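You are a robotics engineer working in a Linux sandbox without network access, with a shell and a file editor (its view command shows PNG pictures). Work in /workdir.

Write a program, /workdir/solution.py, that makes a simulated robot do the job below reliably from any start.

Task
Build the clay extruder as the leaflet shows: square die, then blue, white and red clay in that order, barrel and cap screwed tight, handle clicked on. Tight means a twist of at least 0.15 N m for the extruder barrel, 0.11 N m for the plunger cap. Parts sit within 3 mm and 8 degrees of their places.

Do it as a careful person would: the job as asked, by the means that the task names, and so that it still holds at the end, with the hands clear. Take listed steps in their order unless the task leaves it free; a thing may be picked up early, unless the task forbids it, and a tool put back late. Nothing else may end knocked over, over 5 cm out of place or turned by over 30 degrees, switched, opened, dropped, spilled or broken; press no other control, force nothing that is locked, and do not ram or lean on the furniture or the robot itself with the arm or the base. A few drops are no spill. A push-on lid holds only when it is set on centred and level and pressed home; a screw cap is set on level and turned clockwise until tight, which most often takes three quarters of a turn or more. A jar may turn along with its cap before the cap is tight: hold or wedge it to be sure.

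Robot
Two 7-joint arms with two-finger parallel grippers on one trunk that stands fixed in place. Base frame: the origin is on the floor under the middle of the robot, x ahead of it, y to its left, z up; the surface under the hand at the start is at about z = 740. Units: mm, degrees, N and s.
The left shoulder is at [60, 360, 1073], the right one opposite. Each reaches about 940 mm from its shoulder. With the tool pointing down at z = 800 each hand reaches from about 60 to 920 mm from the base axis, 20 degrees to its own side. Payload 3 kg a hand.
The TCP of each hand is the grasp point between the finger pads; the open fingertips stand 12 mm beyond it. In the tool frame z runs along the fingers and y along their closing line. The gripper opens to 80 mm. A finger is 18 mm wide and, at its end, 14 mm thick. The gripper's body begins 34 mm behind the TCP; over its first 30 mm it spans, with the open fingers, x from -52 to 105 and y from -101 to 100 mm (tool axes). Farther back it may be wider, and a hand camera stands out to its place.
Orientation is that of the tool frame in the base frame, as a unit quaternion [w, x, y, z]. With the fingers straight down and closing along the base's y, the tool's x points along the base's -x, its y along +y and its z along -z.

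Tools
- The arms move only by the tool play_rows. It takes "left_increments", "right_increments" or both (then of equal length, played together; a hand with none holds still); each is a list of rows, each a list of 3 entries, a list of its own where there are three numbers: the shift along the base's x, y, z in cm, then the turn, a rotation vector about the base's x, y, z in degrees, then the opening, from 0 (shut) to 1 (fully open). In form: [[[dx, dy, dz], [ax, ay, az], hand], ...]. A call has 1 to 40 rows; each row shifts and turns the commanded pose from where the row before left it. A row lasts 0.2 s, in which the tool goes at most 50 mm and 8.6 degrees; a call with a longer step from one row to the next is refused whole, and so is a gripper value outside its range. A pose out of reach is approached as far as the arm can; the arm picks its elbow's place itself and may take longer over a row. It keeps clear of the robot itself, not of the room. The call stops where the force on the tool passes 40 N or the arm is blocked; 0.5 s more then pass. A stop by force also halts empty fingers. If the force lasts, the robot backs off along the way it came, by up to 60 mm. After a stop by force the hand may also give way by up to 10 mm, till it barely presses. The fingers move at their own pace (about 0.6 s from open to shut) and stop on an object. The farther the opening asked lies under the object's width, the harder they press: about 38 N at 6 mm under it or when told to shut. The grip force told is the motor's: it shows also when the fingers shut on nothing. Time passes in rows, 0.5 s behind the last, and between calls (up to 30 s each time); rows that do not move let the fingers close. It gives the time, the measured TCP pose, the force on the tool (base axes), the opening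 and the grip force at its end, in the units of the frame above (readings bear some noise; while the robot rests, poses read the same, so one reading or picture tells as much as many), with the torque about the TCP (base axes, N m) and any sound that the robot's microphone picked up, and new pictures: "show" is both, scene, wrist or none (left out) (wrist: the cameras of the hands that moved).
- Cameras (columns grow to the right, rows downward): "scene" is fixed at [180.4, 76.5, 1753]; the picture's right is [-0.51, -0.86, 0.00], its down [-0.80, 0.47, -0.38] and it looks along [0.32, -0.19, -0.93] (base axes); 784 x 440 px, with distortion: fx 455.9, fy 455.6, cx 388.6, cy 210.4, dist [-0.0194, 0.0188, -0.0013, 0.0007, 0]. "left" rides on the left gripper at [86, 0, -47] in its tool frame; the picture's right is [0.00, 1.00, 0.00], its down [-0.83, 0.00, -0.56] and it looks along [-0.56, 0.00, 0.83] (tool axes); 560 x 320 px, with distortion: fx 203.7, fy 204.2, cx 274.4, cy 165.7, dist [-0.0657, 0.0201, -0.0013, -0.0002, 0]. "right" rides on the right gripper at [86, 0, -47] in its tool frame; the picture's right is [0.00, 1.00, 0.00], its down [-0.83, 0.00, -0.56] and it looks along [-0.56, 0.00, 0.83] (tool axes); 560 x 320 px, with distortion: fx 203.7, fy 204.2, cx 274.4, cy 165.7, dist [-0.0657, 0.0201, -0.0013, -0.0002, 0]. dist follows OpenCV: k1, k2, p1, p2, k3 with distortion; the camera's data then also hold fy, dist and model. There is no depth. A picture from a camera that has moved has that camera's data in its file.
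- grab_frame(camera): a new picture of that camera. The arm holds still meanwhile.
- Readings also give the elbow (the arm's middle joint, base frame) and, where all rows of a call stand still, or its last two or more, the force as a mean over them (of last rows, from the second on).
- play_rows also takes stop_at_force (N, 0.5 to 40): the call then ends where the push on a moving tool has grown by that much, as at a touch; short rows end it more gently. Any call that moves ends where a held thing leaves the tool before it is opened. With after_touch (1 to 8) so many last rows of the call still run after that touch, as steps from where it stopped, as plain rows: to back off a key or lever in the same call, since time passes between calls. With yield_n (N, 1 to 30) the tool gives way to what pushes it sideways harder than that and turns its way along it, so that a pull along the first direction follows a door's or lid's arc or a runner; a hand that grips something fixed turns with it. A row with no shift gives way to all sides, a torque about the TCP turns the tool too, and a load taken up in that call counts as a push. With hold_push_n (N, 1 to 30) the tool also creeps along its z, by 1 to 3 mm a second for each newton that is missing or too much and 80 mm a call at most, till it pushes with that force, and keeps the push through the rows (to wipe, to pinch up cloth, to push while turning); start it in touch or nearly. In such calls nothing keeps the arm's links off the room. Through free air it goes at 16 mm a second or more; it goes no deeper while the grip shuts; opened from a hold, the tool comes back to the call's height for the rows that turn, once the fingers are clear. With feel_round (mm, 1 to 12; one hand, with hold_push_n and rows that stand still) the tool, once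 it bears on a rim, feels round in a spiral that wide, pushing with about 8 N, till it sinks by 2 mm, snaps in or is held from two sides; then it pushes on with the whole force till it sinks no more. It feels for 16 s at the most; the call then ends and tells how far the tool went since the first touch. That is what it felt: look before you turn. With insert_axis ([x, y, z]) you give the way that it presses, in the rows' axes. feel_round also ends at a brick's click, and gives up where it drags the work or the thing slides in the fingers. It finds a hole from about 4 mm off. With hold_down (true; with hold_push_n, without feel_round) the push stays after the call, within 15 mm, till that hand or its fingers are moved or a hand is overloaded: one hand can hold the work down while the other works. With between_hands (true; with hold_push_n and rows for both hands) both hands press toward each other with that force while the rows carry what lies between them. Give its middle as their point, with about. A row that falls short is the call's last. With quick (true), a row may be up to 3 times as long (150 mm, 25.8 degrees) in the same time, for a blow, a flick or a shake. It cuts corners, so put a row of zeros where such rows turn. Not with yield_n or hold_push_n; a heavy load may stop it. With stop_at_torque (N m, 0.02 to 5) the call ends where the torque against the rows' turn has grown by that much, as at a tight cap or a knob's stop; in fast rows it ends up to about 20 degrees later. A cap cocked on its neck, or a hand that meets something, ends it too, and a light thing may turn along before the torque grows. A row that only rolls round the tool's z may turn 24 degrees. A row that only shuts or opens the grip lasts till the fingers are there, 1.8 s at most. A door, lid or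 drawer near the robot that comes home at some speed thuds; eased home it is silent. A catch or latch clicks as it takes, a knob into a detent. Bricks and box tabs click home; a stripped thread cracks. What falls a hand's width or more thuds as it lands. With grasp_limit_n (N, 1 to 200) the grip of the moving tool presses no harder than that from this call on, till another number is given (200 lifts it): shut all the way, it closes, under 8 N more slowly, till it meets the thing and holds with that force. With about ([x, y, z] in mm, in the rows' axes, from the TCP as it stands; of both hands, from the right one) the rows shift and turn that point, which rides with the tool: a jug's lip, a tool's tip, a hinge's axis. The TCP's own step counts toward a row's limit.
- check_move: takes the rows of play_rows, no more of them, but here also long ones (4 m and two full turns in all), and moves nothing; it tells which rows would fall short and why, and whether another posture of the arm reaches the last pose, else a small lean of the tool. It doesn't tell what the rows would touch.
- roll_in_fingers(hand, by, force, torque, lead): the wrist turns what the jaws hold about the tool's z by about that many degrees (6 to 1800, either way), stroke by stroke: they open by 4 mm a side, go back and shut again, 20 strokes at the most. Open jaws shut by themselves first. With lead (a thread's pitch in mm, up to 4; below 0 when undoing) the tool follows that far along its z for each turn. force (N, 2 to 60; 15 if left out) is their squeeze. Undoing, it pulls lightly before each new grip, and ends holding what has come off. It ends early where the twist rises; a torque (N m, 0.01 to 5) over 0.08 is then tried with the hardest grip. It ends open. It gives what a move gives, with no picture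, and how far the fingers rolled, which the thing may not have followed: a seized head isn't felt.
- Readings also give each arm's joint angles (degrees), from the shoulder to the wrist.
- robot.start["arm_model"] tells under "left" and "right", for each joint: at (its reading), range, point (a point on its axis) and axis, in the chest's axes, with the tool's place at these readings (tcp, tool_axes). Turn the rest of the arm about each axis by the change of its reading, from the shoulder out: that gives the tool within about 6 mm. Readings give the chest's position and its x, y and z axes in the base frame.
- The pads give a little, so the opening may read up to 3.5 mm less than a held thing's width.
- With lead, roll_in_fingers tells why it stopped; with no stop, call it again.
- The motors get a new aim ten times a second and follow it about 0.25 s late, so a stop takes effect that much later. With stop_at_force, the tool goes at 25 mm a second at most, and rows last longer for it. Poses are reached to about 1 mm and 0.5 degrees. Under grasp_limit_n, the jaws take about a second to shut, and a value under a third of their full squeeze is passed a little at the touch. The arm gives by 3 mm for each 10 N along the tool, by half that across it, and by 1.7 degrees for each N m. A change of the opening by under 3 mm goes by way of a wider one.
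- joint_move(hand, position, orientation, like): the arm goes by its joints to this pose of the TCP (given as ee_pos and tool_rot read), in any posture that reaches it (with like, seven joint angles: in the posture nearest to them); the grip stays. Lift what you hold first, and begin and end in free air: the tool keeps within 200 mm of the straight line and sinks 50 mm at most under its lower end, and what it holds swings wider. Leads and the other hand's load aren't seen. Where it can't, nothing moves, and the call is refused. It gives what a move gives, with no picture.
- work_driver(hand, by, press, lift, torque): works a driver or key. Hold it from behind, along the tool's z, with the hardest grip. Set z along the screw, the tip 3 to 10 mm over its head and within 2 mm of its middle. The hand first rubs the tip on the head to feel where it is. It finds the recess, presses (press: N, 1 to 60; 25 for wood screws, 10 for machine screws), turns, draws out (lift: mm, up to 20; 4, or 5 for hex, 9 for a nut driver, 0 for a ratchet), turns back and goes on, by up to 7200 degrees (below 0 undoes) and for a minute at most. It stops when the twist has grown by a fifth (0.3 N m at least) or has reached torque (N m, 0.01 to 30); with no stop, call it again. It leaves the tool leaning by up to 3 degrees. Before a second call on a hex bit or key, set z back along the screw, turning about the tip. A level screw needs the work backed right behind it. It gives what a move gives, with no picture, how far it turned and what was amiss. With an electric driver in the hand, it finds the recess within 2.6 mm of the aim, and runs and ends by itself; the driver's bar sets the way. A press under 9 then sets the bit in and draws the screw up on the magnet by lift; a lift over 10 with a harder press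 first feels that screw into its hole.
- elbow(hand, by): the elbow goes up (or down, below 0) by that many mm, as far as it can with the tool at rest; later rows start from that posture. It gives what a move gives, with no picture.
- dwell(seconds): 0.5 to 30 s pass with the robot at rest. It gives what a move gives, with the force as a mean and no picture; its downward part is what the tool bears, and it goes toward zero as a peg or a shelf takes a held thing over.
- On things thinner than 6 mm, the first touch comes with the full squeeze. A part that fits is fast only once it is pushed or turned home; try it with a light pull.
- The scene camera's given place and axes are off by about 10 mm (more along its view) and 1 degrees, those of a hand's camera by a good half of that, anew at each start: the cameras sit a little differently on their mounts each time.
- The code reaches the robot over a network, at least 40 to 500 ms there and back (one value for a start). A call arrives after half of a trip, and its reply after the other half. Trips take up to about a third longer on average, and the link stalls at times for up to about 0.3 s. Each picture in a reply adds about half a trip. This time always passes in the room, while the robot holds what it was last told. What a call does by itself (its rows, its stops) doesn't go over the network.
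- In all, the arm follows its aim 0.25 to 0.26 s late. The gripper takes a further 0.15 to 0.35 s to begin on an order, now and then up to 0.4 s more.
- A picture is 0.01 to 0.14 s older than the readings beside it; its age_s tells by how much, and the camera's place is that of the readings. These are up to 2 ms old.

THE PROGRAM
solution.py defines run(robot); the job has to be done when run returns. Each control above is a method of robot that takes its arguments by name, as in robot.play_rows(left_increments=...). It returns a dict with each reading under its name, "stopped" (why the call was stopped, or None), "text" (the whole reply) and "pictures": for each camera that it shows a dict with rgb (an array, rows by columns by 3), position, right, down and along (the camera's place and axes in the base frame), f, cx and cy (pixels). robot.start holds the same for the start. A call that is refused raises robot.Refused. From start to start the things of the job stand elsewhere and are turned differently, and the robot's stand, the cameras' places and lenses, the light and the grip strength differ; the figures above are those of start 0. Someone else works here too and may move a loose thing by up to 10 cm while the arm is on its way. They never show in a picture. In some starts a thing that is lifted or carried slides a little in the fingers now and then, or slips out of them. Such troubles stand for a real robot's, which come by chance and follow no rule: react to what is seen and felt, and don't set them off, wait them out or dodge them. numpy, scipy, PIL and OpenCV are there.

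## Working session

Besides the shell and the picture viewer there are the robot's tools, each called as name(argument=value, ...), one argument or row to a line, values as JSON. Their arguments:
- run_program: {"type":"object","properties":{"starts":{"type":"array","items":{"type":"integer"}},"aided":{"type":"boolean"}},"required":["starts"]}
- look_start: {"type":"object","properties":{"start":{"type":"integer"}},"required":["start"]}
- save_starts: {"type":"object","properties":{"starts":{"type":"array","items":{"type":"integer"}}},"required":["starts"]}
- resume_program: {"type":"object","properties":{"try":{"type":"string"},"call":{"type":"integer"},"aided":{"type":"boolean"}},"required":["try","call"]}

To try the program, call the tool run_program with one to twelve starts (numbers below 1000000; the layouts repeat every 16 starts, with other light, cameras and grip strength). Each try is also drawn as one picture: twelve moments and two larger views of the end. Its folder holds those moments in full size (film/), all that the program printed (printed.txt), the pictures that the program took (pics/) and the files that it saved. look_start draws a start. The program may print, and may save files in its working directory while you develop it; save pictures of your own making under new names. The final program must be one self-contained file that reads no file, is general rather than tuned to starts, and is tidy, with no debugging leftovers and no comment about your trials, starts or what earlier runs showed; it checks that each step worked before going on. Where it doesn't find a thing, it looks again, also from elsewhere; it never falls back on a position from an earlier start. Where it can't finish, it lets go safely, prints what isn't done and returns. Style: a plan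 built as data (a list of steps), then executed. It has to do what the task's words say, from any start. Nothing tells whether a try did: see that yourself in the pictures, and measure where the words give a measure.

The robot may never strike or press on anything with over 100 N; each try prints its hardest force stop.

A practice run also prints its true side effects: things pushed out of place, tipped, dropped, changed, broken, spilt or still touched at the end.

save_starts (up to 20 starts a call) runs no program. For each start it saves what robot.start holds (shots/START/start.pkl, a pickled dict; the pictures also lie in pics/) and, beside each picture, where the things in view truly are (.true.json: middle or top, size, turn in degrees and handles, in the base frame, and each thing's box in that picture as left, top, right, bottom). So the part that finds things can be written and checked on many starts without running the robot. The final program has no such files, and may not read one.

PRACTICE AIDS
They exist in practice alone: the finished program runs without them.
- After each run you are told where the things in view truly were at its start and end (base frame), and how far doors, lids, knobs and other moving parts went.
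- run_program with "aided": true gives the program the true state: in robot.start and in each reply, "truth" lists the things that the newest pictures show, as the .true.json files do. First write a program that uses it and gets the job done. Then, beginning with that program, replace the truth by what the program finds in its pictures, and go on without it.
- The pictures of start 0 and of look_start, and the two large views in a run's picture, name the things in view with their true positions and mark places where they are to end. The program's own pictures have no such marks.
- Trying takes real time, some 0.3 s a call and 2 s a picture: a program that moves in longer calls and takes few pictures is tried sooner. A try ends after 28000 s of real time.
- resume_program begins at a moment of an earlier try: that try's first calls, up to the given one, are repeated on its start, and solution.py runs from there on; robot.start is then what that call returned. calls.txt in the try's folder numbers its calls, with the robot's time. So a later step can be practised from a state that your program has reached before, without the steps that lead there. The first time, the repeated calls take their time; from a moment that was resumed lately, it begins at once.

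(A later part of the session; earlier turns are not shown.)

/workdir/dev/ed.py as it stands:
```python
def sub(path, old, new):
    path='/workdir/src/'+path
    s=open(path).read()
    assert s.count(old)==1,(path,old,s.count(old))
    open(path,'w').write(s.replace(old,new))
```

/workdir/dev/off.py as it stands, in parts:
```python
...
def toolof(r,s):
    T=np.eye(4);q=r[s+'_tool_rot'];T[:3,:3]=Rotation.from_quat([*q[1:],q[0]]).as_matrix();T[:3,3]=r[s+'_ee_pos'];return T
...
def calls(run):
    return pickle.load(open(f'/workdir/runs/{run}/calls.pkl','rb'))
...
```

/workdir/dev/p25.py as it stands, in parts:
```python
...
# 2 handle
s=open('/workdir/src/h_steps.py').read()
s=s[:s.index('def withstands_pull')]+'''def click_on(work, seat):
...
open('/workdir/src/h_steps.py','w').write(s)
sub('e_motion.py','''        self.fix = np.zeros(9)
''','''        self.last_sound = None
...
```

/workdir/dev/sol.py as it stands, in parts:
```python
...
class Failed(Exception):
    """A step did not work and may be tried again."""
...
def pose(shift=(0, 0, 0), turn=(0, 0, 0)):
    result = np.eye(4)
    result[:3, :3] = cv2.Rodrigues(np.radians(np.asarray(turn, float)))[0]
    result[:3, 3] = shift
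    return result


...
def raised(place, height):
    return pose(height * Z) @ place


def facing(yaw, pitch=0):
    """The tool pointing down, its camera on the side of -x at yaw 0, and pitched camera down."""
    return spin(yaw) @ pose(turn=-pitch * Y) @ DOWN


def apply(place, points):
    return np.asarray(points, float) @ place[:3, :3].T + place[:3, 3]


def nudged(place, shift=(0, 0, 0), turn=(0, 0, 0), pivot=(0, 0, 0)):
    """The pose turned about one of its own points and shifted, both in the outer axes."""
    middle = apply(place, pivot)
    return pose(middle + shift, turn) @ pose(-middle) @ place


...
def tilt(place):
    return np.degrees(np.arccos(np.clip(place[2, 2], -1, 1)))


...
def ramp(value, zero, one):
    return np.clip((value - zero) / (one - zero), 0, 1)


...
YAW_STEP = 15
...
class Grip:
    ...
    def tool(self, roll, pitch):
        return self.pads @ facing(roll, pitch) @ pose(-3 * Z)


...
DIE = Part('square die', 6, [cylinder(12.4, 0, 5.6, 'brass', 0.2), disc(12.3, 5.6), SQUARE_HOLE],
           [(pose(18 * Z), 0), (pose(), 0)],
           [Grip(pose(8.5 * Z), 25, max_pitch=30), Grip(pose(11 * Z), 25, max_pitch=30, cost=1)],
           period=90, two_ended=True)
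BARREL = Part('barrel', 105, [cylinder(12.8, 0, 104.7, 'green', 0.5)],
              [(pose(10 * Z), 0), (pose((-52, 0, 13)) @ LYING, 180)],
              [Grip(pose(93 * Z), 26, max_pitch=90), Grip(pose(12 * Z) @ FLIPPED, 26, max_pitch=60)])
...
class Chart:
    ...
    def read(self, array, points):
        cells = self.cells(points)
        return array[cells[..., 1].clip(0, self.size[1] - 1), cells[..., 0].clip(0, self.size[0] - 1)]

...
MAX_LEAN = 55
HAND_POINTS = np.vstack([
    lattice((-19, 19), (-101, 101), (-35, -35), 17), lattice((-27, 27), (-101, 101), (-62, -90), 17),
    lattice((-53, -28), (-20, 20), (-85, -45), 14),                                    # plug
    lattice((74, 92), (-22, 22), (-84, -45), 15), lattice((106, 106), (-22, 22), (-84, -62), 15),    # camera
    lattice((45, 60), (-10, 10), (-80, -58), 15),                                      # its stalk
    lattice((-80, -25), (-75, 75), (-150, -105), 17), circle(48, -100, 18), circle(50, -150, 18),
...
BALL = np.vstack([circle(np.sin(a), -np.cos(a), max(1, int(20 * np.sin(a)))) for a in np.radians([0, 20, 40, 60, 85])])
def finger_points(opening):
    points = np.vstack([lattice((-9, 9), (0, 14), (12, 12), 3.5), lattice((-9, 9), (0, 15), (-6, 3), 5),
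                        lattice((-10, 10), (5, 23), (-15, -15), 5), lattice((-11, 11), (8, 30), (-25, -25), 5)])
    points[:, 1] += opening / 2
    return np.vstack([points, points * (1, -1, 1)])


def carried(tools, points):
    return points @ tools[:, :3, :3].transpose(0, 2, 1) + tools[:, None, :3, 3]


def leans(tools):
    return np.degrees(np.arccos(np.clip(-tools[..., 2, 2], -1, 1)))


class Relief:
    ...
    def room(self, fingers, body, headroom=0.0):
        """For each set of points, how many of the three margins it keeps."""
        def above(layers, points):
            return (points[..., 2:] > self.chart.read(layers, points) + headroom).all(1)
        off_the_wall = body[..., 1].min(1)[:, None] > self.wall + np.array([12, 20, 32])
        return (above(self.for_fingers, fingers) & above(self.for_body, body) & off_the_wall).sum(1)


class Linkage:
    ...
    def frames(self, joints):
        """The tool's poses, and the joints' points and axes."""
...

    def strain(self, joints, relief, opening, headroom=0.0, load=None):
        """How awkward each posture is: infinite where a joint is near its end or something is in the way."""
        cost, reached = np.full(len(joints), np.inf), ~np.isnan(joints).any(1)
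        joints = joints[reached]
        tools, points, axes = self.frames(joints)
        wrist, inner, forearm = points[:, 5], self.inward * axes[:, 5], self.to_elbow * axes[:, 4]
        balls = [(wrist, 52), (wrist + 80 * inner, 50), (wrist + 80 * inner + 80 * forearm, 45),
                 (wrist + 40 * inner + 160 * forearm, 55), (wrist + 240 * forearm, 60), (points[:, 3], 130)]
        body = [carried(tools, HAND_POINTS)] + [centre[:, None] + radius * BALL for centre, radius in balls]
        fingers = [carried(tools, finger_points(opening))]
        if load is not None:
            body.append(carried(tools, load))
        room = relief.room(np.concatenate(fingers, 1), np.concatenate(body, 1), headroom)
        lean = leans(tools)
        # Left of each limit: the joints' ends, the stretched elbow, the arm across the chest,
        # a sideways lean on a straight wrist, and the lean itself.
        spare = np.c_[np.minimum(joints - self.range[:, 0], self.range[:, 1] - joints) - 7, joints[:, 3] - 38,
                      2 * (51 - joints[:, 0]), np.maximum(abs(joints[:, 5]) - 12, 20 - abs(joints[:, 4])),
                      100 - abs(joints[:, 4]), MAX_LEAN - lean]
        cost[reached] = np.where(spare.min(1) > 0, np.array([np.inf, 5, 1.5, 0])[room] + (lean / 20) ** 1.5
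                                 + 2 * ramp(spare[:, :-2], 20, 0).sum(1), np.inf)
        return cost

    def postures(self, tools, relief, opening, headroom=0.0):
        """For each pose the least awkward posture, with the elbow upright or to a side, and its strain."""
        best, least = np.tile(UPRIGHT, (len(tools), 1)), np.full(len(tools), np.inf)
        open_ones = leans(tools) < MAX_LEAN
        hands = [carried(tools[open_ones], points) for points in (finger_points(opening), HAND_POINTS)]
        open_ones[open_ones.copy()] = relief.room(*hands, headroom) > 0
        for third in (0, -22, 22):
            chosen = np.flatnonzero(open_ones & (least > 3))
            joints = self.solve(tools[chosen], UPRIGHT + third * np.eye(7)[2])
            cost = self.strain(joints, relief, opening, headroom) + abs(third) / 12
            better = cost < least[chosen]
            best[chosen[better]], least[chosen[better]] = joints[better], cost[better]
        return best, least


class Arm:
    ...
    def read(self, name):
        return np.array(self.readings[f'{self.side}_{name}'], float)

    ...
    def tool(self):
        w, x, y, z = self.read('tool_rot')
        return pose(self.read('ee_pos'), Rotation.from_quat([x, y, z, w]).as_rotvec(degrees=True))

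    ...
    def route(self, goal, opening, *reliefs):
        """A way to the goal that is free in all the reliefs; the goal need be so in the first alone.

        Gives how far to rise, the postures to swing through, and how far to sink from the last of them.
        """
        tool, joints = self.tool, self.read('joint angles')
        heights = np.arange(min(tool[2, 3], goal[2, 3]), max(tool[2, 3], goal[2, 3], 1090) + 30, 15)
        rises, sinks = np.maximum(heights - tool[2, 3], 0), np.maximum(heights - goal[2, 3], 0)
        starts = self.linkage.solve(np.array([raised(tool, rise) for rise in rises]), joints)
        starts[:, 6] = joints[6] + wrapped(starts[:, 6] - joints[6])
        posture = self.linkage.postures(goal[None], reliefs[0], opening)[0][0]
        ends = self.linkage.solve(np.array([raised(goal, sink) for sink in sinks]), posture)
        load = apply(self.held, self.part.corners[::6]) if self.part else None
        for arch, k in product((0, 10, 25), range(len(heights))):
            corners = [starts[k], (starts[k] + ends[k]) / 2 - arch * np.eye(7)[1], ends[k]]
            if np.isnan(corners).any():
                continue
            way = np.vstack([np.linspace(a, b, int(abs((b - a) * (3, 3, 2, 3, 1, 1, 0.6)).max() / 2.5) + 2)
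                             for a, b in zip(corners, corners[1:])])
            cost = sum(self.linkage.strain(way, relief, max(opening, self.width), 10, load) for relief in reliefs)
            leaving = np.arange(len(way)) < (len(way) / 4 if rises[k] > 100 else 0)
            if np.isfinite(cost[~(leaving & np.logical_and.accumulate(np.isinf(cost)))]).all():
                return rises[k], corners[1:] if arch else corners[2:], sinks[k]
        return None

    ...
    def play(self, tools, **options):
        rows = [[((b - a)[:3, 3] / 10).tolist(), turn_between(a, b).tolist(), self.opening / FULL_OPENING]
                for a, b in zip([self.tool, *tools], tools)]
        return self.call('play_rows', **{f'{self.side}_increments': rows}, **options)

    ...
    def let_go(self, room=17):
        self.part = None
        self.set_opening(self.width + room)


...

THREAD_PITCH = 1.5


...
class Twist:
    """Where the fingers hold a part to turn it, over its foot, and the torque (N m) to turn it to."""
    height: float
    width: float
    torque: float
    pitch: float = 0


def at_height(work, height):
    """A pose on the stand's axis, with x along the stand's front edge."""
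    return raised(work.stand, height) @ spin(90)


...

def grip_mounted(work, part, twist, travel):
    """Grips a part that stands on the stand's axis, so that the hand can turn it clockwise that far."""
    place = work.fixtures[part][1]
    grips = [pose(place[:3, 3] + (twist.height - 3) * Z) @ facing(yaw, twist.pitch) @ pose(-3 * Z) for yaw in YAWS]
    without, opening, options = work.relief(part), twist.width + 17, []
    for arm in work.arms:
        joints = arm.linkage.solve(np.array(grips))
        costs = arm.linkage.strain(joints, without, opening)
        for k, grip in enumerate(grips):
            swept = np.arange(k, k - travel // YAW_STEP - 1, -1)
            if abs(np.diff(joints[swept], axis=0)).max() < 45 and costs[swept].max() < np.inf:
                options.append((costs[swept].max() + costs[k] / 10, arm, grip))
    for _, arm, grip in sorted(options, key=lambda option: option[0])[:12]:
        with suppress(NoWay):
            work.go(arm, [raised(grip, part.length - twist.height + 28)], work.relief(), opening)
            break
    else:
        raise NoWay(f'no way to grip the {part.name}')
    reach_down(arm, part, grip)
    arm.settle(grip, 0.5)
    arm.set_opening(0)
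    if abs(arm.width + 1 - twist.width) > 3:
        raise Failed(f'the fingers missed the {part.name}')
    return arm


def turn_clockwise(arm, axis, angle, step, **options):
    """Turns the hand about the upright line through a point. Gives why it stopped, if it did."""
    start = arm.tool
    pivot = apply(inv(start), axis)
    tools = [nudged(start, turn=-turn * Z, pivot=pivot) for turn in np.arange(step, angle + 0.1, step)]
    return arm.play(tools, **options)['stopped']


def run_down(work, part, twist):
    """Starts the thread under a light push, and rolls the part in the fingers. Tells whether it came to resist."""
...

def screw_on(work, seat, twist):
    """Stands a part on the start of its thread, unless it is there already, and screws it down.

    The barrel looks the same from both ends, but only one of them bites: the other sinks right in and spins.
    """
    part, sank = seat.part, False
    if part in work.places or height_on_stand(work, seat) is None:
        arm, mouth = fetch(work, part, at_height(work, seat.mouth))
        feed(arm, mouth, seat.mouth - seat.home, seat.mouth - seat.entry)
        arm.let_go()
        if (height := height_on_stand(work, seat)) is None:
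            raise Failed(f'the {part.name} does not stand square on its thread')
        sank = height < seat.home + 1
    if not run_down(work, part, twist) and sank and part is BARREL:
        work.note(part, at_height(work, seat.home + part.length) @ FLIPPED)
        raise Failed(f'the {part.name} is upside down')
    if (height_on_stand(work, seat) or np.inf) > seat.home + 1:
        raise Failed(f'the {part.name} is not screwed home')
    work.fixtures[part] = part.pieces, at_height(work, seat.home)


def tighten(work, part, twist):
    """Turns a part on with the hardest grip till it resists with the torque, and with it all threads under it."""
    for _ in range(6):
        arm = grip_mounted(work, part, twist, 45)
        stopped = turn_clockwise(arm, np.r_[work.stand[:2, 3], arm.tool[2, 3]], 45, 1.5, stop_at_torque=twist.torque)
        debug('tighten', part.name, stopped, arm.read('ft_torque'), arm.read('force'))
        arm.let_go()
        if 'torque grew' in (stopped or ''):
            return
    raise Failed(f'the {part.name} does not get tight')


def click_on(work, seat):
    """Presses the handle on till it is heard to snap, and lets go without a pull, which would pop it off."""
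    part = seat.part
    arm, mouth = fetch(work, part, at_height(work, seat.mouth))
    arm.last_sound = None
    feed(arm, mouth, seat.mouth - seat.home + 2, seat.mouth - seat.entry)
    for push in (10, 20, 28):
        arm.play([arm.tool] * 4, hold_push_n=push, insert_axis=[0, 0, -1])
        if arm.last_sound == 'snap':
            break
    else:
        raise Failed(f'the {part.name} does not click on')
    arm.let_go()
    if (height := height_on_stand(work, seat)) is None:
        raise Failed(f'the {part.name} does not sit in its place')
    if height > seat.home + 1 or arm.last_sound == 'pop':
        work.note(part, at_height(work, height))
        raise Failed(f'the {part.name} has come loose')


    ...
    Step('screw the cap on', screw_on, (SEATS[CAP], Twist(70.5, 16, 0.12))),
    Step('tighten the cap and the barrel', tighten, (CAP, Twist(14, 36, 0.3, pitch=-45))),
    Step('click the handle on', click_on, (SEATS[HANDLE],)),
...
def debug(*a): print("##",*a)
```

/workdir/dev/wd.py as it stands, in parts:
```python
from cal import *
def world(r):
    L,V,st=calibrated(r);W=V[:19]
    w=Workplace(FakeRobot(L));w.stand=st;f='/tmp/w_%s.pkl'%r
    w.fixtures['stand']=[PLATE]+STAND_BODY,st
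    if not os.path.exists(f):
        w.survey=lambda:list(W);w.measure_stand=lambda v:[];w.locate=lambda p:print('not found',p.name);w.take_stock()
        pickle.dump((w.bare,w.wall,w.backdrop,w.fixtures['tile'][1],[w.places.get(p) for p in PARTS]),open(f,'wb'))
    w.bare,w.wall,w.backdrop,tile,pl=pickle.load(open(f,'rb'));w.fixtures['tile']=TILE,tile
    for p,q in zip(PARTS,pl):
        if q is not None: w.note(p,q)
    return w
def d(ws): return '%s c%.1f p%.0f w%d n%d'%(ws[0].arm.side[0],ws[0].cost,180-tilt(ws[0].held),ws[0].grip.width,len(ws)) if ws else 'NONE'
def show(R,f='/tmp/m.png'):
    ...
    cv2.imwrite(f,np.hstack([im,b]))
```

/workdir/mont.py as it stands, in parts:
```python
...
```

```bash
cd /workdir/dev && cat > t6.py <<'E'
from off import *
import glob
L=calls('028_start75')
for i in (104,113,114,115,116,117):
    n,k,r,t=L[i];print(i,n,r['right_joint angles'],r['right_elbow'],round(tilt(toolof(r,'right')),1))
print(L[116][2]['text'][:700]);print(L[115][2]['text'][:300])
print(L[0][2]['arm_model']['right']['range'],L[0][2]['arm_model']['left']['range'])
for d in sorted(glob.glob('/workdir/runs/02[2-8]_start*')):
    run=d.split('/')[-1];L=calls(run);o=''
    for i,(n,k,r,t) in enumerate(L):
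        if n=='roll_in_fingers':
            s=k['hand'];a=L[i-1][2][s+'_joint angles'];b=r[s+'_joint angles']
            if L[i-1][0]!=n: o+=f" | {s[0]} q7 {L[i-2][2][s+'_joint angles'][6]:.0f}>{a[6]:.0f} q3 {L[i-2][2][s+'_joint angles'][2]:.0f}>{a[2]:.0f}"
            o+=f' ({b[2]:.0f},{b[6]:.0f})'
    print(run[:3],run[9:],o)
E
python t6.py
```

```text
104 joint_move [19.2, 25.8, 2.0, 105.5, -1.3, 48.9, -68.1] [259.0, -286.9, 1324.7] 179.8
113 play_rows [19.0, 29.9, 2.2, 106.4, -1.7, 43.7, -68.1] [275.8, -283.1, 1304.5] 179.8
114 play_rows [41.0, 32.1, -21.8, 105.8, 15.8, 45.2, 64.8] [258.6, -231.4, 1299.5] 179.7
115 roll_in_fingers [38.0, 31.8, -18.4, 106.0, 14.1, 44.3, 116.8] [257.9, -236.1, 1301.1] 179.8
116 roll_in_fingers [74.6, 58.5, -65.4, 100.6, 61.1, 66.1, -177.0] [209.5, -102.6, 1209.7] 177.3
117 play_rows [74.6, 58.5, -65.4, 100.6, 61.1, 66.1, -177.0] [209.5, -102.6, 1209.7] 177.3
t: 324.3
left_ee_pos: [419.8, 385.1, 1090.1]
left_tool_rot: [0.0, 0.707, 0.708, -0.001]
left_force: [0.6, 0.0, -0.6]
left_ft_torque: [-0.02, 0.03, -0.02]
left_grip_width: 42.6
left_gripper_force: 0.0
left_joint angles: [-4.2, -34.5, 0.2, 148.8, 0.2, 65.8, -94.1]
left_elbow: [-49.7, 351.5, 1379.1]
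right_ee_pos: [655.7, -119.9, 864.2]
right_tool_rot: [-0.011, 0.991, -0.133, -0.021]
right_force: [1.3, 0.4, 0.8]
right_ft_torque: [-0.04, 0.04, 0.01]
right_grip_width: 54.3
right_gripper_force: 1.2
right_joint angles: [74.6, 58.5, -65.4, 100.6, 61.1, 66.1, -177.0]
right_elbow: [209.5, -102.6, 1209.7]
chest position: [-0.1, -0.2, 1072.9]
chest axes: [[1.0, 0.0, 0.0], [0.0, 1.0, 0.0001], [0.0, -0.000
t: 279.3
left_ee_pos: [419.9, 385.0, 1090.1]
left_tool_rot: [0.0, 0.707, 0.708, -0.001]
left_force: [-0.7, -0.9, -0.8]
left_mean force: [0.04, 0.26, -0.03]
left_ft_torque: [0.02, 0.0, -0.03]
left_grip_width: 42.6
left_gripper_force: 0.1
left_joint angles: [-4.3, -34.4, 0.3, 148.8, 0.2, 65.8, -94.1]

[[-164.0, 164.0], [-99.0, 99.0], [-164.0, 164.0], [6.0, 174.0], [-164.0, 164.0], [-33.0, 179.0], [-209.0, 119.0]] [[-164.0, 164.0], [-99.0, 99.0], [-164.0, 164.0], [6.0, 174.0], [-164.0, 164.0], [-33.0, 179.0], [-209.0, 119.0]]
022 36  | r q7 -64>69 q3 3>-21 (-23,119) (-6,50) | r q7 -64>73 q3 2>-18 (-11,107) (-9,30)
022 37  | r q7 -59>74 q3 0>-24 (-16,118) (14,-30) | r q7 -58>80 q3 3>-16 (-7,104) (19,-60)
022 38  | r q7 -61>71 q3 -0>-24 (-17,115) (5,-18) | r q7 -60>76 q3 2>-19 (-13,119) (10,-9)
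022 42  | r q7 -60>75 q3 1>-20 (-35,119) (-3,-17) | r q7 -61>81 q3 0>-12 (-1,105) (17,-48)
023 43  | r q7 -68>65 q3 3>-21 (-9,66) | r q7 -68>70 q3 2>-17 (-2,53)
023 44  | r q7 -60>76 q3 2>-20 (-29,90) | r q7 -61>81 q3 -1>-13 (-1,104) (16,-39)
023 46  | r q7 -62>72 q3 3>-21 (-17,115) (10,-18) | r q7 -63>73 q3 1>-21 (-14,107) (13,-38)
023 62  | r q7 -62>71 q3 2>-22 (-17,114) (13,-35) | r q7 -63>73 q3 1>-21 (-14,107) (9,-11) (-2,55) | r q7 -63>-56 q3 2>1 (-7,-9)
024 48  | r q7 -61>75 q3 0>-21 (-35,119) (0,-43) | r q7 -61>82 q3 4>-9 (-0,104) (16,-48)
024 53 
025 52 
025 59  | r q7 -68>65 q3 2>-22 (-19,117) (-16,119)
026 52  | r q7 -64>69 q3 2>-22 (-21,119) (-22,119) | r q7 -64>69 q3 2>-22 (-22,119) (10,-38) | r q7 -64>73 q3 1>-19 (-4,63)
026 59  | r q7 -68>65 q3 1>-23 (-19,117) (-16,118) | r q7 -68>65 q3 2>-22 (-18,117) (11,-32) | r q7 -69>69 q3 -0>-19 (-3,56)
027 64  | r q7 -60>75 q3 0>-21 (-34,119) (0,-43) | r q7 -61>82 q3 2>-10 (-0,104) (18,-56)
027 65  | r q7 -59>74 q3 1>-23 (-16,118) (13,-21) | r q7 -59>80 q3 1>-18 (-9,119) (16,-36)
027 66  | l q7 31>-104 q3 -1>24 (36,-190) (10,-34) | r q7 -63>73 q3 0>-22 (-14,107) (-13,112)
027 67  | r q7 -60>74 q3 -2>-25 (-17,119) (15,-42) | r q7 -59>79 q3 0>-19 (-9,119) (17,-46)
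027 68  | r q7 -64>69 q3 2>-22 (-22,119) (9,-31) | r q7 -64>73 q3 3>-18 (-1,46)
027 69  | r q7 -59>74 q3 1>-23 (-16,118) (18,-54) | r q7 -60>79 q3 1>-18 (-10,119) (21,-62)
027 70  | r q7 -61>72 q3 0>-24 (-16,115) (-4,62) | r q7 -61>76 q3 1>-21 (-13,118) (6,9)
027 71  | r q7 -71>62 q3 1>-22 (-17,105) (18,-76) | r q7 -71>65 q3 3>-20 (-6,53)
028 72  | r q7 -61>76 q3 1>-21 (-36,119) (-2,-33) | r q7 -60>81 q3 2>-10 (-0,104) (18,-53)
028 73 
028 74  | r q7 -60>76 q3 2>-20 (-22,70) | r q7 -60>81 q3 1>-11 (-0,104) (16,-49)
028 75  | r q7 -68>65 q3 2>-22 (-18,117) (-65,-177)
028 76  | r q7 -60>75 q3 1>-20 (-20,63) | r q7 -61>81 q3 2>-11 (-0,104) (16,-50)
028 77  | r q7 -58>75 q3 1>-23 (-15,117) (16,-41) | r q7 -58>80 q3 3>-16 (-7,104) (18,-52)
028 78  | r q7 -63>71 q3 2>-22 (-17,114) (4,14) | r q7 -62>73 q3 1>-21 (-13,107) (37,-170)
028 79  | r q7 -60>75 q3 2>-20 (-35,119) (-3,-39) | r q7 -60>81 q3 0>-12 (-1,104) (14,-33)
```

View /workdir/runs/028_start75/film.png

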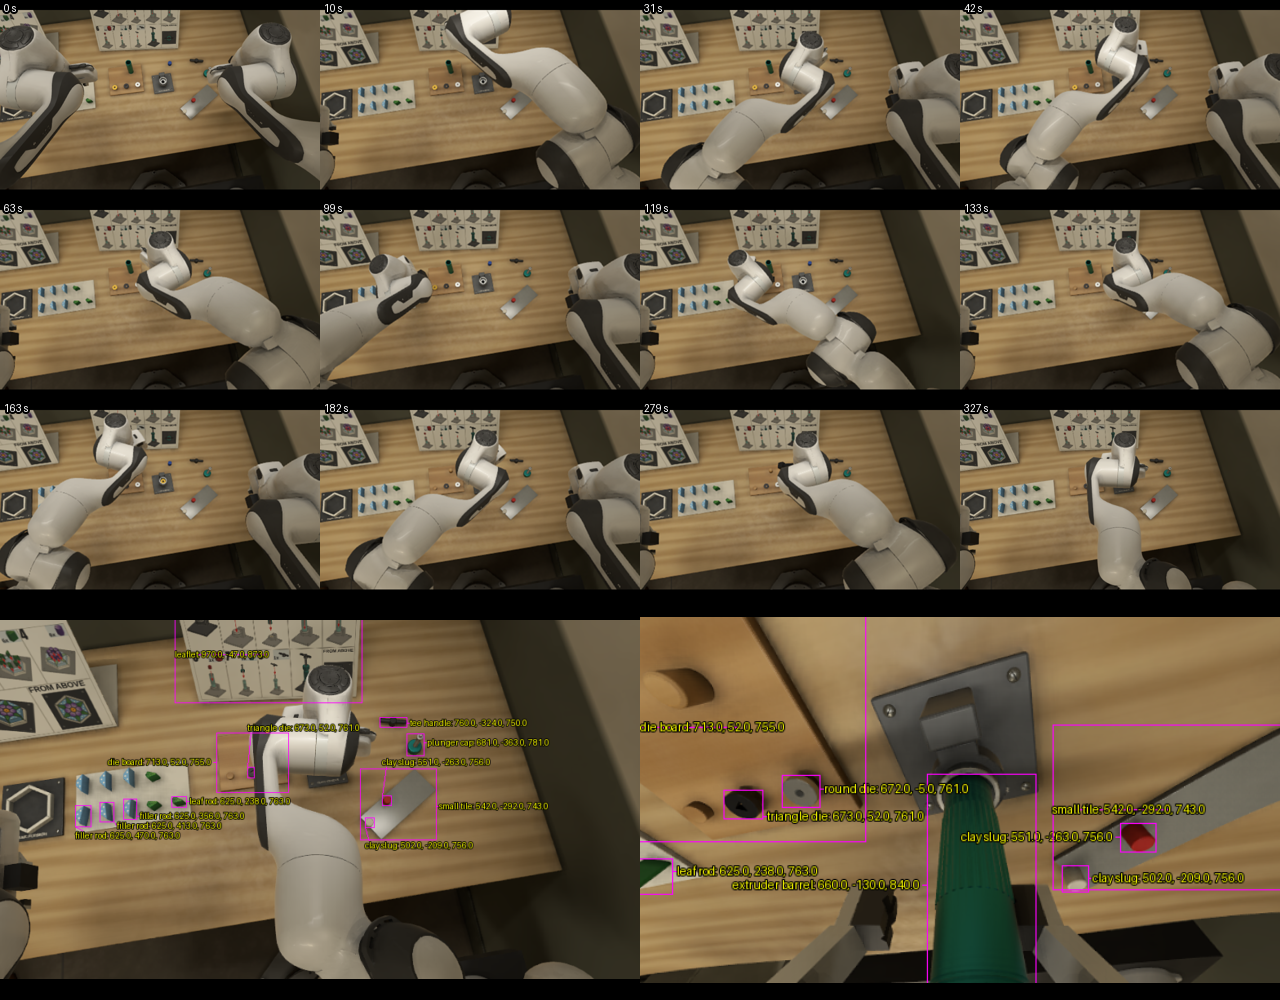

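```bash
cd /workdir/dev && grep -n "40 N" ../runs/022_start42/out.txt | cut -c1-60; n=$(grep -n "40 N" ../runs/022_start42/out.txt | head -1| cut -d: -f1); sed -n "$((n-16)),$((n+8))p" ../runs/022_start42/out.txt | sed "s/the commanded pose[^'\"]*//" | cut -c1-250
```

```text
337:[274] 533s play r 3 {'grasp_limit_n': 200} [560.5, -80.0
## held cap [560.4 -78.9 951.8] 177
[260] 520s play r 4 {'stop_at_force': 6} [560.5, -79.6, 962.7] F [-0.6, 0.2, -1.8] Tz 0.01 w 9.9 E -288 
[261] 521s play r 1  [560.9, -80.4, 962.6] F [0.7, 0.1, -0.7] Tz 0.03 w 9.9 E -288 
[262] 522s play r 1  [561.9, -80.1, 962.7] F [-0.5, -0.6, -0.4] Tz 0.01 w 9.8 E -288 
[263] 523s play r 1  [560.1, -79.0, 962.2] F [0.4, -0.4, -1.5] Tz 0.0 w 9.8 E -288 
[264] 524s play r 1  [561.2, -78.4, 963.5] F [1.3, -0.2, -1.4] Tz 0.01 w 9.8 E -288 
[265] 524s play r 1  [560.0, -79.0, 962.6] F [0.3, 0.4, -0.5] Tz 0.05 w 9.8 E -291 
[266] 525s play r 1  [560.1, -78.9, 962.5] F [0.3, 0.0, -0.5] Tz -0.02 w 9.8 E -289 
[267] 526s play r 1  [562.2, -79.1, 962.3] F [-0.2, 0.3, -0.4] Tz 0.01 w 9.8 E -290 
[268] 527s play r 1  [560.7, -78.9, 963.3] F [0.6, -0.7, 0.5] Tz 0.0 w 9.8 E -288 
[269] 528s play r 1 {'stop_at_force': 4} [560.7, -78.9, 959.9] F [-0.3, 0.3, -0.4] Tz -0.01 w 9.8 E -288 
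[270] 529s play r 1 {'stop_at_force': 4} [560.1, -79.5, 957.8] F [-0.1, -0.2, -0.1] Tz 0.02 w 9.8 E -288 
[271] 530s play r 1 {'stop_at_force': 4} [561.1, -79.7, 955.8] F [-0.4, -0.6, -0.1] Tz 0.0 w 9.8 E -290 
[272] 530s play r 1 {'stop_at_force': 4} [561.7, -79.0, 953.1] F [-1.4, 1.1, -0.1] Tz 0.03 w 9.8 E -285 
[273] 532s play r 1 {'stop_at_force': 4} [560.6, -79.7, 952.1] F [-4.4, -2.6, 0.2] Tz -0.03 w 9.9 E -289 {'stopped': "stopped in row 1 (right hand): the force on the tool changed by as much as was asked; 's line, as far along as the tool got", 'stopp
## feed cap True 6.5 of 9.5 [-0.4 -0.2]
[274] 533s play r 3 {'grasp_limit_n': 200} [560.5, -80.0, 951.3] F [0.2, 0.0, -0.4] Tz -0.01 w 27.0 E -289 {'stopped': 'stopped in row 1 (right hand): the force on the tool passed its limit at 40 N (the readings are from after the stop); ', 'stopped 
[275] 534s play r 1  [559.9, -80.2, 967.9] F [-0.2, 0.6, 1.4] Tz -0.02 w 27.0 E -291 
[276] 537s play r 3 {'grasp_limit_n': 200} [559.9, -80.2, 967.8] F [-0.8, 0.1, 0.2] Tz 0.0 w 79.9 E -291 
[277] 539s join r 0  [546.4, -89.3, 1024.2] F [0.8, 0.2, 0.0] Tz 0.0 w 79.9 E -309 
[278] PIC right [('plunger ', [560.0, -80.0, 929.0], 145.0, 0)]
[279] 542s join r 0  [552.0, -63.8, 1024.1] F [0.1, -0.4, -0.4] Tz 0.0 w 79.9 E -299 
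[280] PIC right []
## on stand cap [0.2 0.2 3.4] tilt 0.3 yaw -5.9 0.9
[281] 545s play r 3 {'grasp_limit_n': 200} [552.3, -64.2, 1024.2] F [0.2, 0.1, 0.6] Tz 0.02 w 33.8 E -299 
```

```bash
cd /workdir/dev && cat > p28.py <<'E'
from ed import *
s=open('/workdir/src/h_steps.py').read()
a=s.index('def turn_clockwise');b=s.index('def screw_on')
s=s[:a]+'''def turn_home(work, part, twist, **options):
    """Turns a mounted part clockwise, stroke by stroke, till it resists with the torque. Tells whether it came to."""
    for _ in range(MAX_STROKES):
        arm = grip_mounted(work, part, twist)
        start = arm.tool
        pivot = apply(inv(start), np.r_[work.stand[:2, 3], start[2, 3]])
        tools = [nudged(start, turn=-turn * Z, pivot=pivot) for turn in np.linspace(0, twist.stroke, 25)[1:]]
        stopped = arm.play(tools, stop_at_torque=twist.torque, **options)['stopped']
        debug('stroke', part.name, (stopped or '')[:17], round(arm.tool[2, 3], 1), arm.read('ft_torque'), arm.read('force'), arm.read('joint angles')[[0, 2, 6]])
        arm.let_go()
        if 'torque grew' in (stopped or ''):
            return True
    return False


'''+s[b:]
a=s.index('def tighten');b=s.index('def click_on')
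s=s[:a]+'''def tighten(work, part, twist):
    """Turns a part on till it resists with the torque, and with it all threads under it."""
    if not turn_home(work, part, twist):
        raise Failed(f'the {part.name} does not get tight')


'''+s[b:]
open('/workdir/src/h_steps.py','w').write(s)
sub('h_steps.py','THREAD_PITCH = 1.5\n','MAX_STROKES = 10\n')
sub('h_steps.py','if not run_down(work, part, twist) and','if not turn_home(work, part, twist, hold_push_n=6) and')
sub('h_steps.py','''    """Where the fingers hold a part to turn it, over its foot, and the torque (N m) to turn it to."""
    height: float
    width: float
    torque: float
    pitch: float = 0
''','''    """Where over its foot the fingers hold a part, the torque (N m) to turn it to, and the turn of one stroke."""
    height: float
    width: float
    torque: float
    stroke: int = 150
    pitch: float = 0
''')
sub('h_steps.py','''def grip_mounted(work, part, twist, travel):
    """Grips a part that stands on the stand's axis, so that the hand can turn it clockwise that far."""''','''def grip_mounted(work, part, twist):
    """Grips a part that stands on the stand's axis, so that the hand is free to turn it by a stroke."""''')
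sub('h_steps.py','k - travel // YAW_STEP','k - twist.stroke // YAW_STEP')
sub('z_run.py','Twist(14, 36, 0.3, pitch=-45)','Twist(14, 36, 0.3, stroke=45, pitch=-45)')

s=open('/workdir/src/e_motion.py').read()
a=s.index('    def strain(self, joints, relief');b=s.index('    def postures')
s=s[:a]+'''    def room(self, joints, relief, opening, headroom=0.0, load=None):
        """For each posture, how many of the relief's margins the arm and its load keep."""
        tools, points, axes = self.frames(joints)
        wrist, inner, forearm = points[:, 5], self.inward * axes[:, 5], self.to_elbow * axes[:, 4]
        balls = [(wrist, 52), (wrist + 80 * inner, 50), (wrist + 80 * inner + 80 * forearm, 45),
                 (wrist + 40 * inner + 160 * forearm, 55), (wrist + 240 * forearm, 60), (points[:, 3], 130)]
        body = [carried(tools, HAND_POINTS)] + [centre[:, None] + radius * BALL for centre, radius in balls]
        if load is not None:
            body.append(carried(tools, load))
        return relief.room(carried(tools, finger_points(opening)), np.concatenate(body, 1), headroom)

    def cramp(self, joints):
        """How near each posture is to the arm's own limits: infinite beyond them."""
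        lean = leans(self.frames(joints)[0])
        # Left of each limit: the joints' ends, the stretched elbow, the arm across the chest,
        # a sideways lean on a straight wrist, and the lean itself.
        spare = np.c_[np.minimum(joints - self.range[:, 0], self.range[:, 1] - joints) - 7, joints[:, 3] - 38,
                      2 * (51 - joints[:, 0]), np.maximum(abs(joints[:, 5]) - 12, 20 - abs(joints[:, 4])),
                      100 - abs(joints[:, 4]), MAX_LEAN - lean]
        return np.where(spare.min(1) > 0, (lean / 20) ** 1.5 + 2 * ramp(spare[:, :-2], 20, 0).sum(1), np.inf)

    def strain(self, joints, relief, opening, headroom=0.0):
        """How awkward each posture is: infinite where it is out of reach or something is in the way."""
        cost = self.cramp(joints)
        fit = cost < np.inf
        cost[fit] += np.array([np.inf, 5, 1.5, 0])[self.room(joints[fit], relief, opening, headroom)]
        return cost

'''+s[b:]
open('/workdir/src/e_motion.py','w').write(s)
sub('e_motion.py','''            cost = sum(self.linkage.strain(way, relief, max(opening, self.width), 10, load) for relief in reliefs)
            leaving = np.arange(len(way)) < (len(way) / 4 if rises[k] > 100 else 0)
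            if np.isfinite(cost[~(leaving & np.logical_and.accumulate(np.isinf(cost)))]).all():
                return''','''            cramped = np.isinf(self.linkage.cramp(way))
            if starts_cramped:
                cramped &= ~np.logical_and.accumulate(cramped)
            barred = cramped | np.any([self.linkage.room(way, relief, max(opening, self.width), 10, load) == 0
                                       for relief in reliefs], 0)
            leaving = np.arange(len(way)) < (len(way) / 4 if rises[k] > 100 else 0)
            if not barred[~(leaving & np.logical_and.accumulate(barred))].any():
                return''')
sub('e_motion.py','''        for arch, k in product((0, 10, 25)''','''        starts_cramped = np.isinf(self.linkage.cramp(joints[None])[0])
        for arch, k in product((0, 10, 25)''')
E
python p28.py; ./build.sh dev; python undefined.py sol.py | grep -v 'unused local'; cat > t7.py <<'E'
from wd import *
w=world('028_start75');L=calls('028_start75');arm=w.arms[0]
arm.readings.update(L[117][2]);w.places.pop(BARREL);w.places.pop(DIE);w.fixtures[BARREL]=BARREL.pieces,at_height(w,48)
home = pose((420, 1.07 * -360, 1090)) @ facing(90)
print(arm.route(home,42,w.relief()))
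print(arm.linkage.cramp(np.array([[np.nan]*7,[0,15,0,110,0,55,0]])), arm.strain([home,raised(home,900)],w.relief(),80))
E
python t7.py
```

```text
unused {'run'}
unused methods []
long [227, 1246, 1252, 1351, 1388, 1469, 1509]
(np.float64(75.0), [array([-4.01777687e+00, -3.45073256e+01,  0.00000000e+00,  1.48827923e+02,
       -1.66732823e-03,  6.56750312e+01, -9.39977940e+01])], np.float64(0.0))
[inf  0.] [0.18278202        inf]
```

run_program(
  starts=[73,74,75,82],
  aided=true,
)

```text
start 73: the program ran to its end; ended at 934 s after 463 calls; force stops 0; side effects: none; picture: runs/029_start73/film.png
truly, at the start (base frame, mm): square die middle [535.0, 206.0, 761.0], turned -94.0 degrees; clay slug middle [679.0, -302.0, 750.0], turned 44.0 degrees; clay slug middle [675.0, -185.0, 750.0], turned -10.0 degrees; clay slug middle [478.0, -343.0, 750.0], turned 91.0 degrees; extruder barrel middle [609.0, 114.0, 802.0], turned -94.0 degrees; plunger cap middle [529.0, -195.0, 781.0], turned 82.0 degrees; tee handle middle [368.0, -262.0, 750.0], turned 96.0 degrees; triangle die middle [532.0, 149.0, 761.0], turned -94.0 degrees; leaf rod middle [525.0, 288.0, 763.0], turned -103.0 degrees; small tile middle [539.0, -339.0, 743.0], turned -86.0 degrees; die board middle [571.0, 147.0, 755.0], turned -94.0 degrees; round die middle [528.0, 92.0, 761.0], turned -94.0 degrees; leaf rod middle [525.0, 347.0, 763.0], turned -80.0 degrees; leaf rod middle [600.0, 347.0, 763.0], turned -91.0 degrees; filler rod middle [525.0, 406.0, 763.0], turned -97.0 degrees; filler rod middle [605.0, 406.0, 763.0], turned -90.0 degrees
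truly, at the end (base frame, mm): clay slug middle [560.0, -80.0, 798.0], turned 46.0 degrees; clay slug middle [561.0, -80.0, 818.0], turned -10.0 degrees; clay slug middle [560.0, -79.0, 838.0], turned -79.0 degrees; extruder barrel middle [560.0, -80.0, 840.0], turned -110.0 degrees; plunger cap middle [560.0, -80.0, 925.0], turned 77.0 degrees; tee handle middle [560.0, -80.0, 967.0], turned 90.0 degrees; filler rod middle [525.0, 406.0, 763.0], turned -97.0 degrees; leaf rod middle [525.0, 347.0, 763.0], turned -80.0 degrees; filler rod middle [525.0, 463.0, 763.0], turned -85.0 degrees; leaf rod middle [525.0, 288.0, 763.0], turned -103.0 degrees; filler rod middle [525.0, 520.0, 763.0], turned -102.0 degrees; small tile middle [539.0, -339.0, 743.0], turned -86.0 degrees; leaf rod middle [600.0, 347.0, 763.0], turned -91.0 degrees; filler rod middle [605.0, 406.0, 763.0], turned -90.0 degrees; clay work tile middle [565.0, 405.0, 743.0], turned -90.0 degrees; filler rod middle [605.0, 463.0, 763.0], turned -91.0 degrees
calls 463 real 731 cpu 60

start 74: the program ran to its end; ended at 884 s after 493 calls; force stops 0; side effects: none; picture: runs/029_start74/film.png
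truly, at the start (base frame, mm): square die middle [571.0, 201.0, 761.0], turned -112.0 degrees; clay slug middle [661.0, -418.0, 750.0], turned 132.0 degrees; clay slug middle [627.0, -277.0, 750.0], turned 73.0 degrees; clay slug middle [547.0, -203.0, 756.0], turned -53.0 degrees; extruder barrel middle [612.0, 90.0, 802.0], turned -112.0 degrees; plunger cap middle [657.0, -170.0, 781.0], turned 146.0 degrees; tee handle middle [679.0, -294.0, 750.0], turned 75.0 degrees; triangle die middle [549.0, 148.0, 761.0], turned -112.0 degrees; round die middle [527.0, 95.0, 761.0], turned -112.0 degrees; die board middle [586.0, 133.0, 755.0], turned -112.0 degrees; leaf rod middle [525.0, 288.0, 763.0], turned -103.0 degrees; leaf rod middle [600.0, 347.0, 763.0], turned -91.0 degrees; leaf rod middle [525.0, 347.0, 763.0], turned -80.0 degrees; small tile middle [520.0, -243.0, 743.0], turned -87.0 degrees; filler rod middle [605.0, 406.0, 763.0], turned -90.0 degrees; filler rod middle [525.0, 406.0, 763.0], turned -97.0 degrees
truly, at the end (base frame, mm): square die middle [561.0, -80.0, 785.0], turned -90.0 degrees; clay slug middle [560.0, -79.0, 798.0], turned 127.0 degrees; clay slug middle [560.0, -79.0, 818.0], turned 90.0 degrees; clay slug middle [561.0, -80.0, 838.0], turned -53.0 degrees; extruder barrel middle [560.0, -80.0, 840.0], turned -128.0 degrees; plunger cap middle [560.0, -80.0, 925.0], turned 151.0 degrees; tee handle middle [560.0, -80.0, 967.0], turned 90.0 degrees; filler rod middle [525.0, 406.0, 763.0], turned -97.0 degrees; leaf rod middle [525.0, 347.0, 763.0], turned -80.0 degrees; filler rod middle [525.0, 463.0, 763.0], turned -85.0 degrees; leaf rod middle [525.0, 288.0, 763.0], turned -103.0 degrees; filler rod middle [525.0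, 520.0, 763.0], turned -102.0 degrees; leaf rod middle [600.0, 347.0, 763.0], turned -91.0 degrees; filler rod middle [605.0, 406.0, 763.0], turned -90.0 degrees; clay work tile middle [565.0, 405.0, 743.0], turned -90.0 degrees; filler rod middle [605.0, 463.0, 763.0], turned -91.0 degrees
drop in the white clay: the white clay is no longer where it was
calls 493 real 698 cpu 56

start 75: the program ran to its end; ended at 778 s after 428 calls; force stops 0; side effects: none; picture: runs/029_start75/film.png
truly, at the start (base frame, mm): square die middle [675.0, 109.0, 761.0], turned -91.0 degrees; clay slug middle [767.0, -183.0, 750.0], turned 96.0 degrees; clay slug middle [502.0, -209.0, 756.0], turned 1.0 degrees; clay slug middle [551.0, -263.0, 756.0], turned -131.0 degrees; extruder barrel middle [753.0, 21.0, 802.0], turned -91.0 degrees; plunger cap middle [681.0, -363.0, 781.0], turned 17.0 degrees; tee handle middle [760.0, -324.0, 750.0], turned -104.0 degrees; small tile middle [542.0, -292.0, 743.0], turned -58.0 degrees; leaf rod middle [625.0, 238.0, 763.0], turned -103.0 degrees; leaf rod middle [625.0, 297.0, 763.0], turned -80.0 degrees; leaf rod middle [700.0, 297.0, 763.0], turned -91.0 degrees; filler rod middle [625.0, 356.0, 763.0], turned -97.0 degrees; triangle die middle [673.0, 52.0, 761.0], turned -91.0 degrees; filler rod middle [705.0, 356.0, 763.0], turned -90.0 degrees; clay work tile middle [665.0, 355.0, 743.0], turned -90.0 degrees; filler rod middle [625.0, 413.0, 763.0], turned -85.0 degrees
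truly, at the end (base frame, mm): square die middle [660.0, -130.0, 785.0], turned -90.0 degrees; clay slug middle [660.0, -130.0, 798.0], turned 86.0 degrees; clay slug middle [660.0, -130.0, 818.0], turned 4.0 degrees; extruder barrel middle [660.0, -130.0, 840.0], turned -114.0 degrees; plunger cap middle [660.0, -130.0, 925.0], turned -1.0 degrees; tee handle middle [660.0, -130.0, 967.0], turned -90.0 degrees; small tile middle [542.0, -292.0, 743.0], turned -58.0 degrees; filler rod middle [625.0, 413.0, 763.0], turned -85.0 degrees; filler rod middle [625.0, 356.0, 763.0], turned -97.0 degrees; filler rod middle [625.0, 470.0, 763.0], turned -102.0 degrees; leaf rod middle [625.0, 297.0, 763.0], turned -80.0 degrees; leaf rod middle [625.0, 238.0, 763.0], turned -103.0 degrees; clay work tile middle [665.0, 355.0, 743.0], turned -90.0 degrees; filler rod middle [705.0, 413.0, 763.0], turned -91.0 degrees; filler rod middle [705.0, 356.0, 763.0], turned -90.0 degrees; leaf rod middle [700.0, 297.0, 763.0], turned -91.0 degrees
calls 428 real 597 cpu 50

start 82: the program ran to its end; ended at 1168 s after 710 calls; force stops 0; side effects: none; picture: runs/029_start82/film.png
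truly, at the start (base frame, mm): square die middle [574.0, 191.0, 761.0], turned -77.0 degrees; clay slug middle [825.0, 7.0, 750.0], turned 44.0 degrees; clay slug middle [896.0, -370.0, 750.0], turned -145.0 degrees; clay slug middle [765.0, -186.0, 750.0], turned 93.0 degrees; extruder barrel middle [672.0, 125.0, 802.0], turned -77.0 degrees; plunger cap middle [825.0, -124.0, 781.0], turned 5.0 degrees; tee handle middle [702.0, -99.0, 750.0], turned -17.0 degrees; triangle die middle [587.0, 136.0, 761.0], turned -77.0 degrees; round die middle [600.0, 80.0, 761.0], turned -77.0 degrees; die board middle [626.0, 145.0, 755.0], turned -77.0 degrees; leaf rod middle [675.0, 338.0, 763.0], turned -103.0 degrees; small tile middle [675.0, -250.0, 743.0], turned -90.0 degrees; leaf rod middle [675.0, 397.0, 763.0], turned -80.0 degrees; leaf rod middle [750.0, 397.0, 763.0], turned -91.0 degrees; filler rod middle [675.0, 456.0, 763.0], turned -97.0 degrees
truly, at the end (base frame, mm): square die middle [709.0, -30.0, 785.0], turned -91.0 degrees; clay slug middle [710.0, -30.0, 838.0], turned 93.0 degrees; extruder barrel middle [710.0, -30.0, 840.0], turned -99.0 degrees; plunger cap middle [710.0, -30.0, 925.0], turned 3.0 degrees; tee handle middle [710.0, -30.0, 967.0], turned 90.0 degrees; leaf rod middle [675.0, 397.0, 763.0], turned -80.0 degrees; leaf rod middle [675.0, 338.0, 763.0], turned -103.0 degrees; filler rod middle [675.0, 456.0, 763.0], turned -97.0 degrees; filler rod middle [675.0, 513.0, 763.0], turned -85.0 degrees; triangle die middle [587.0, 136.0, 761.0], turned -77.0 degrees
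find the stand and the parts: the stand does not show clearly
find the stand and the parts: the stand does not show clearly
find the stand and the parts: the stand does not show clearly
find the stand and the parts: the stand does not show clearly
calls 710 real 949 cpu 90
```

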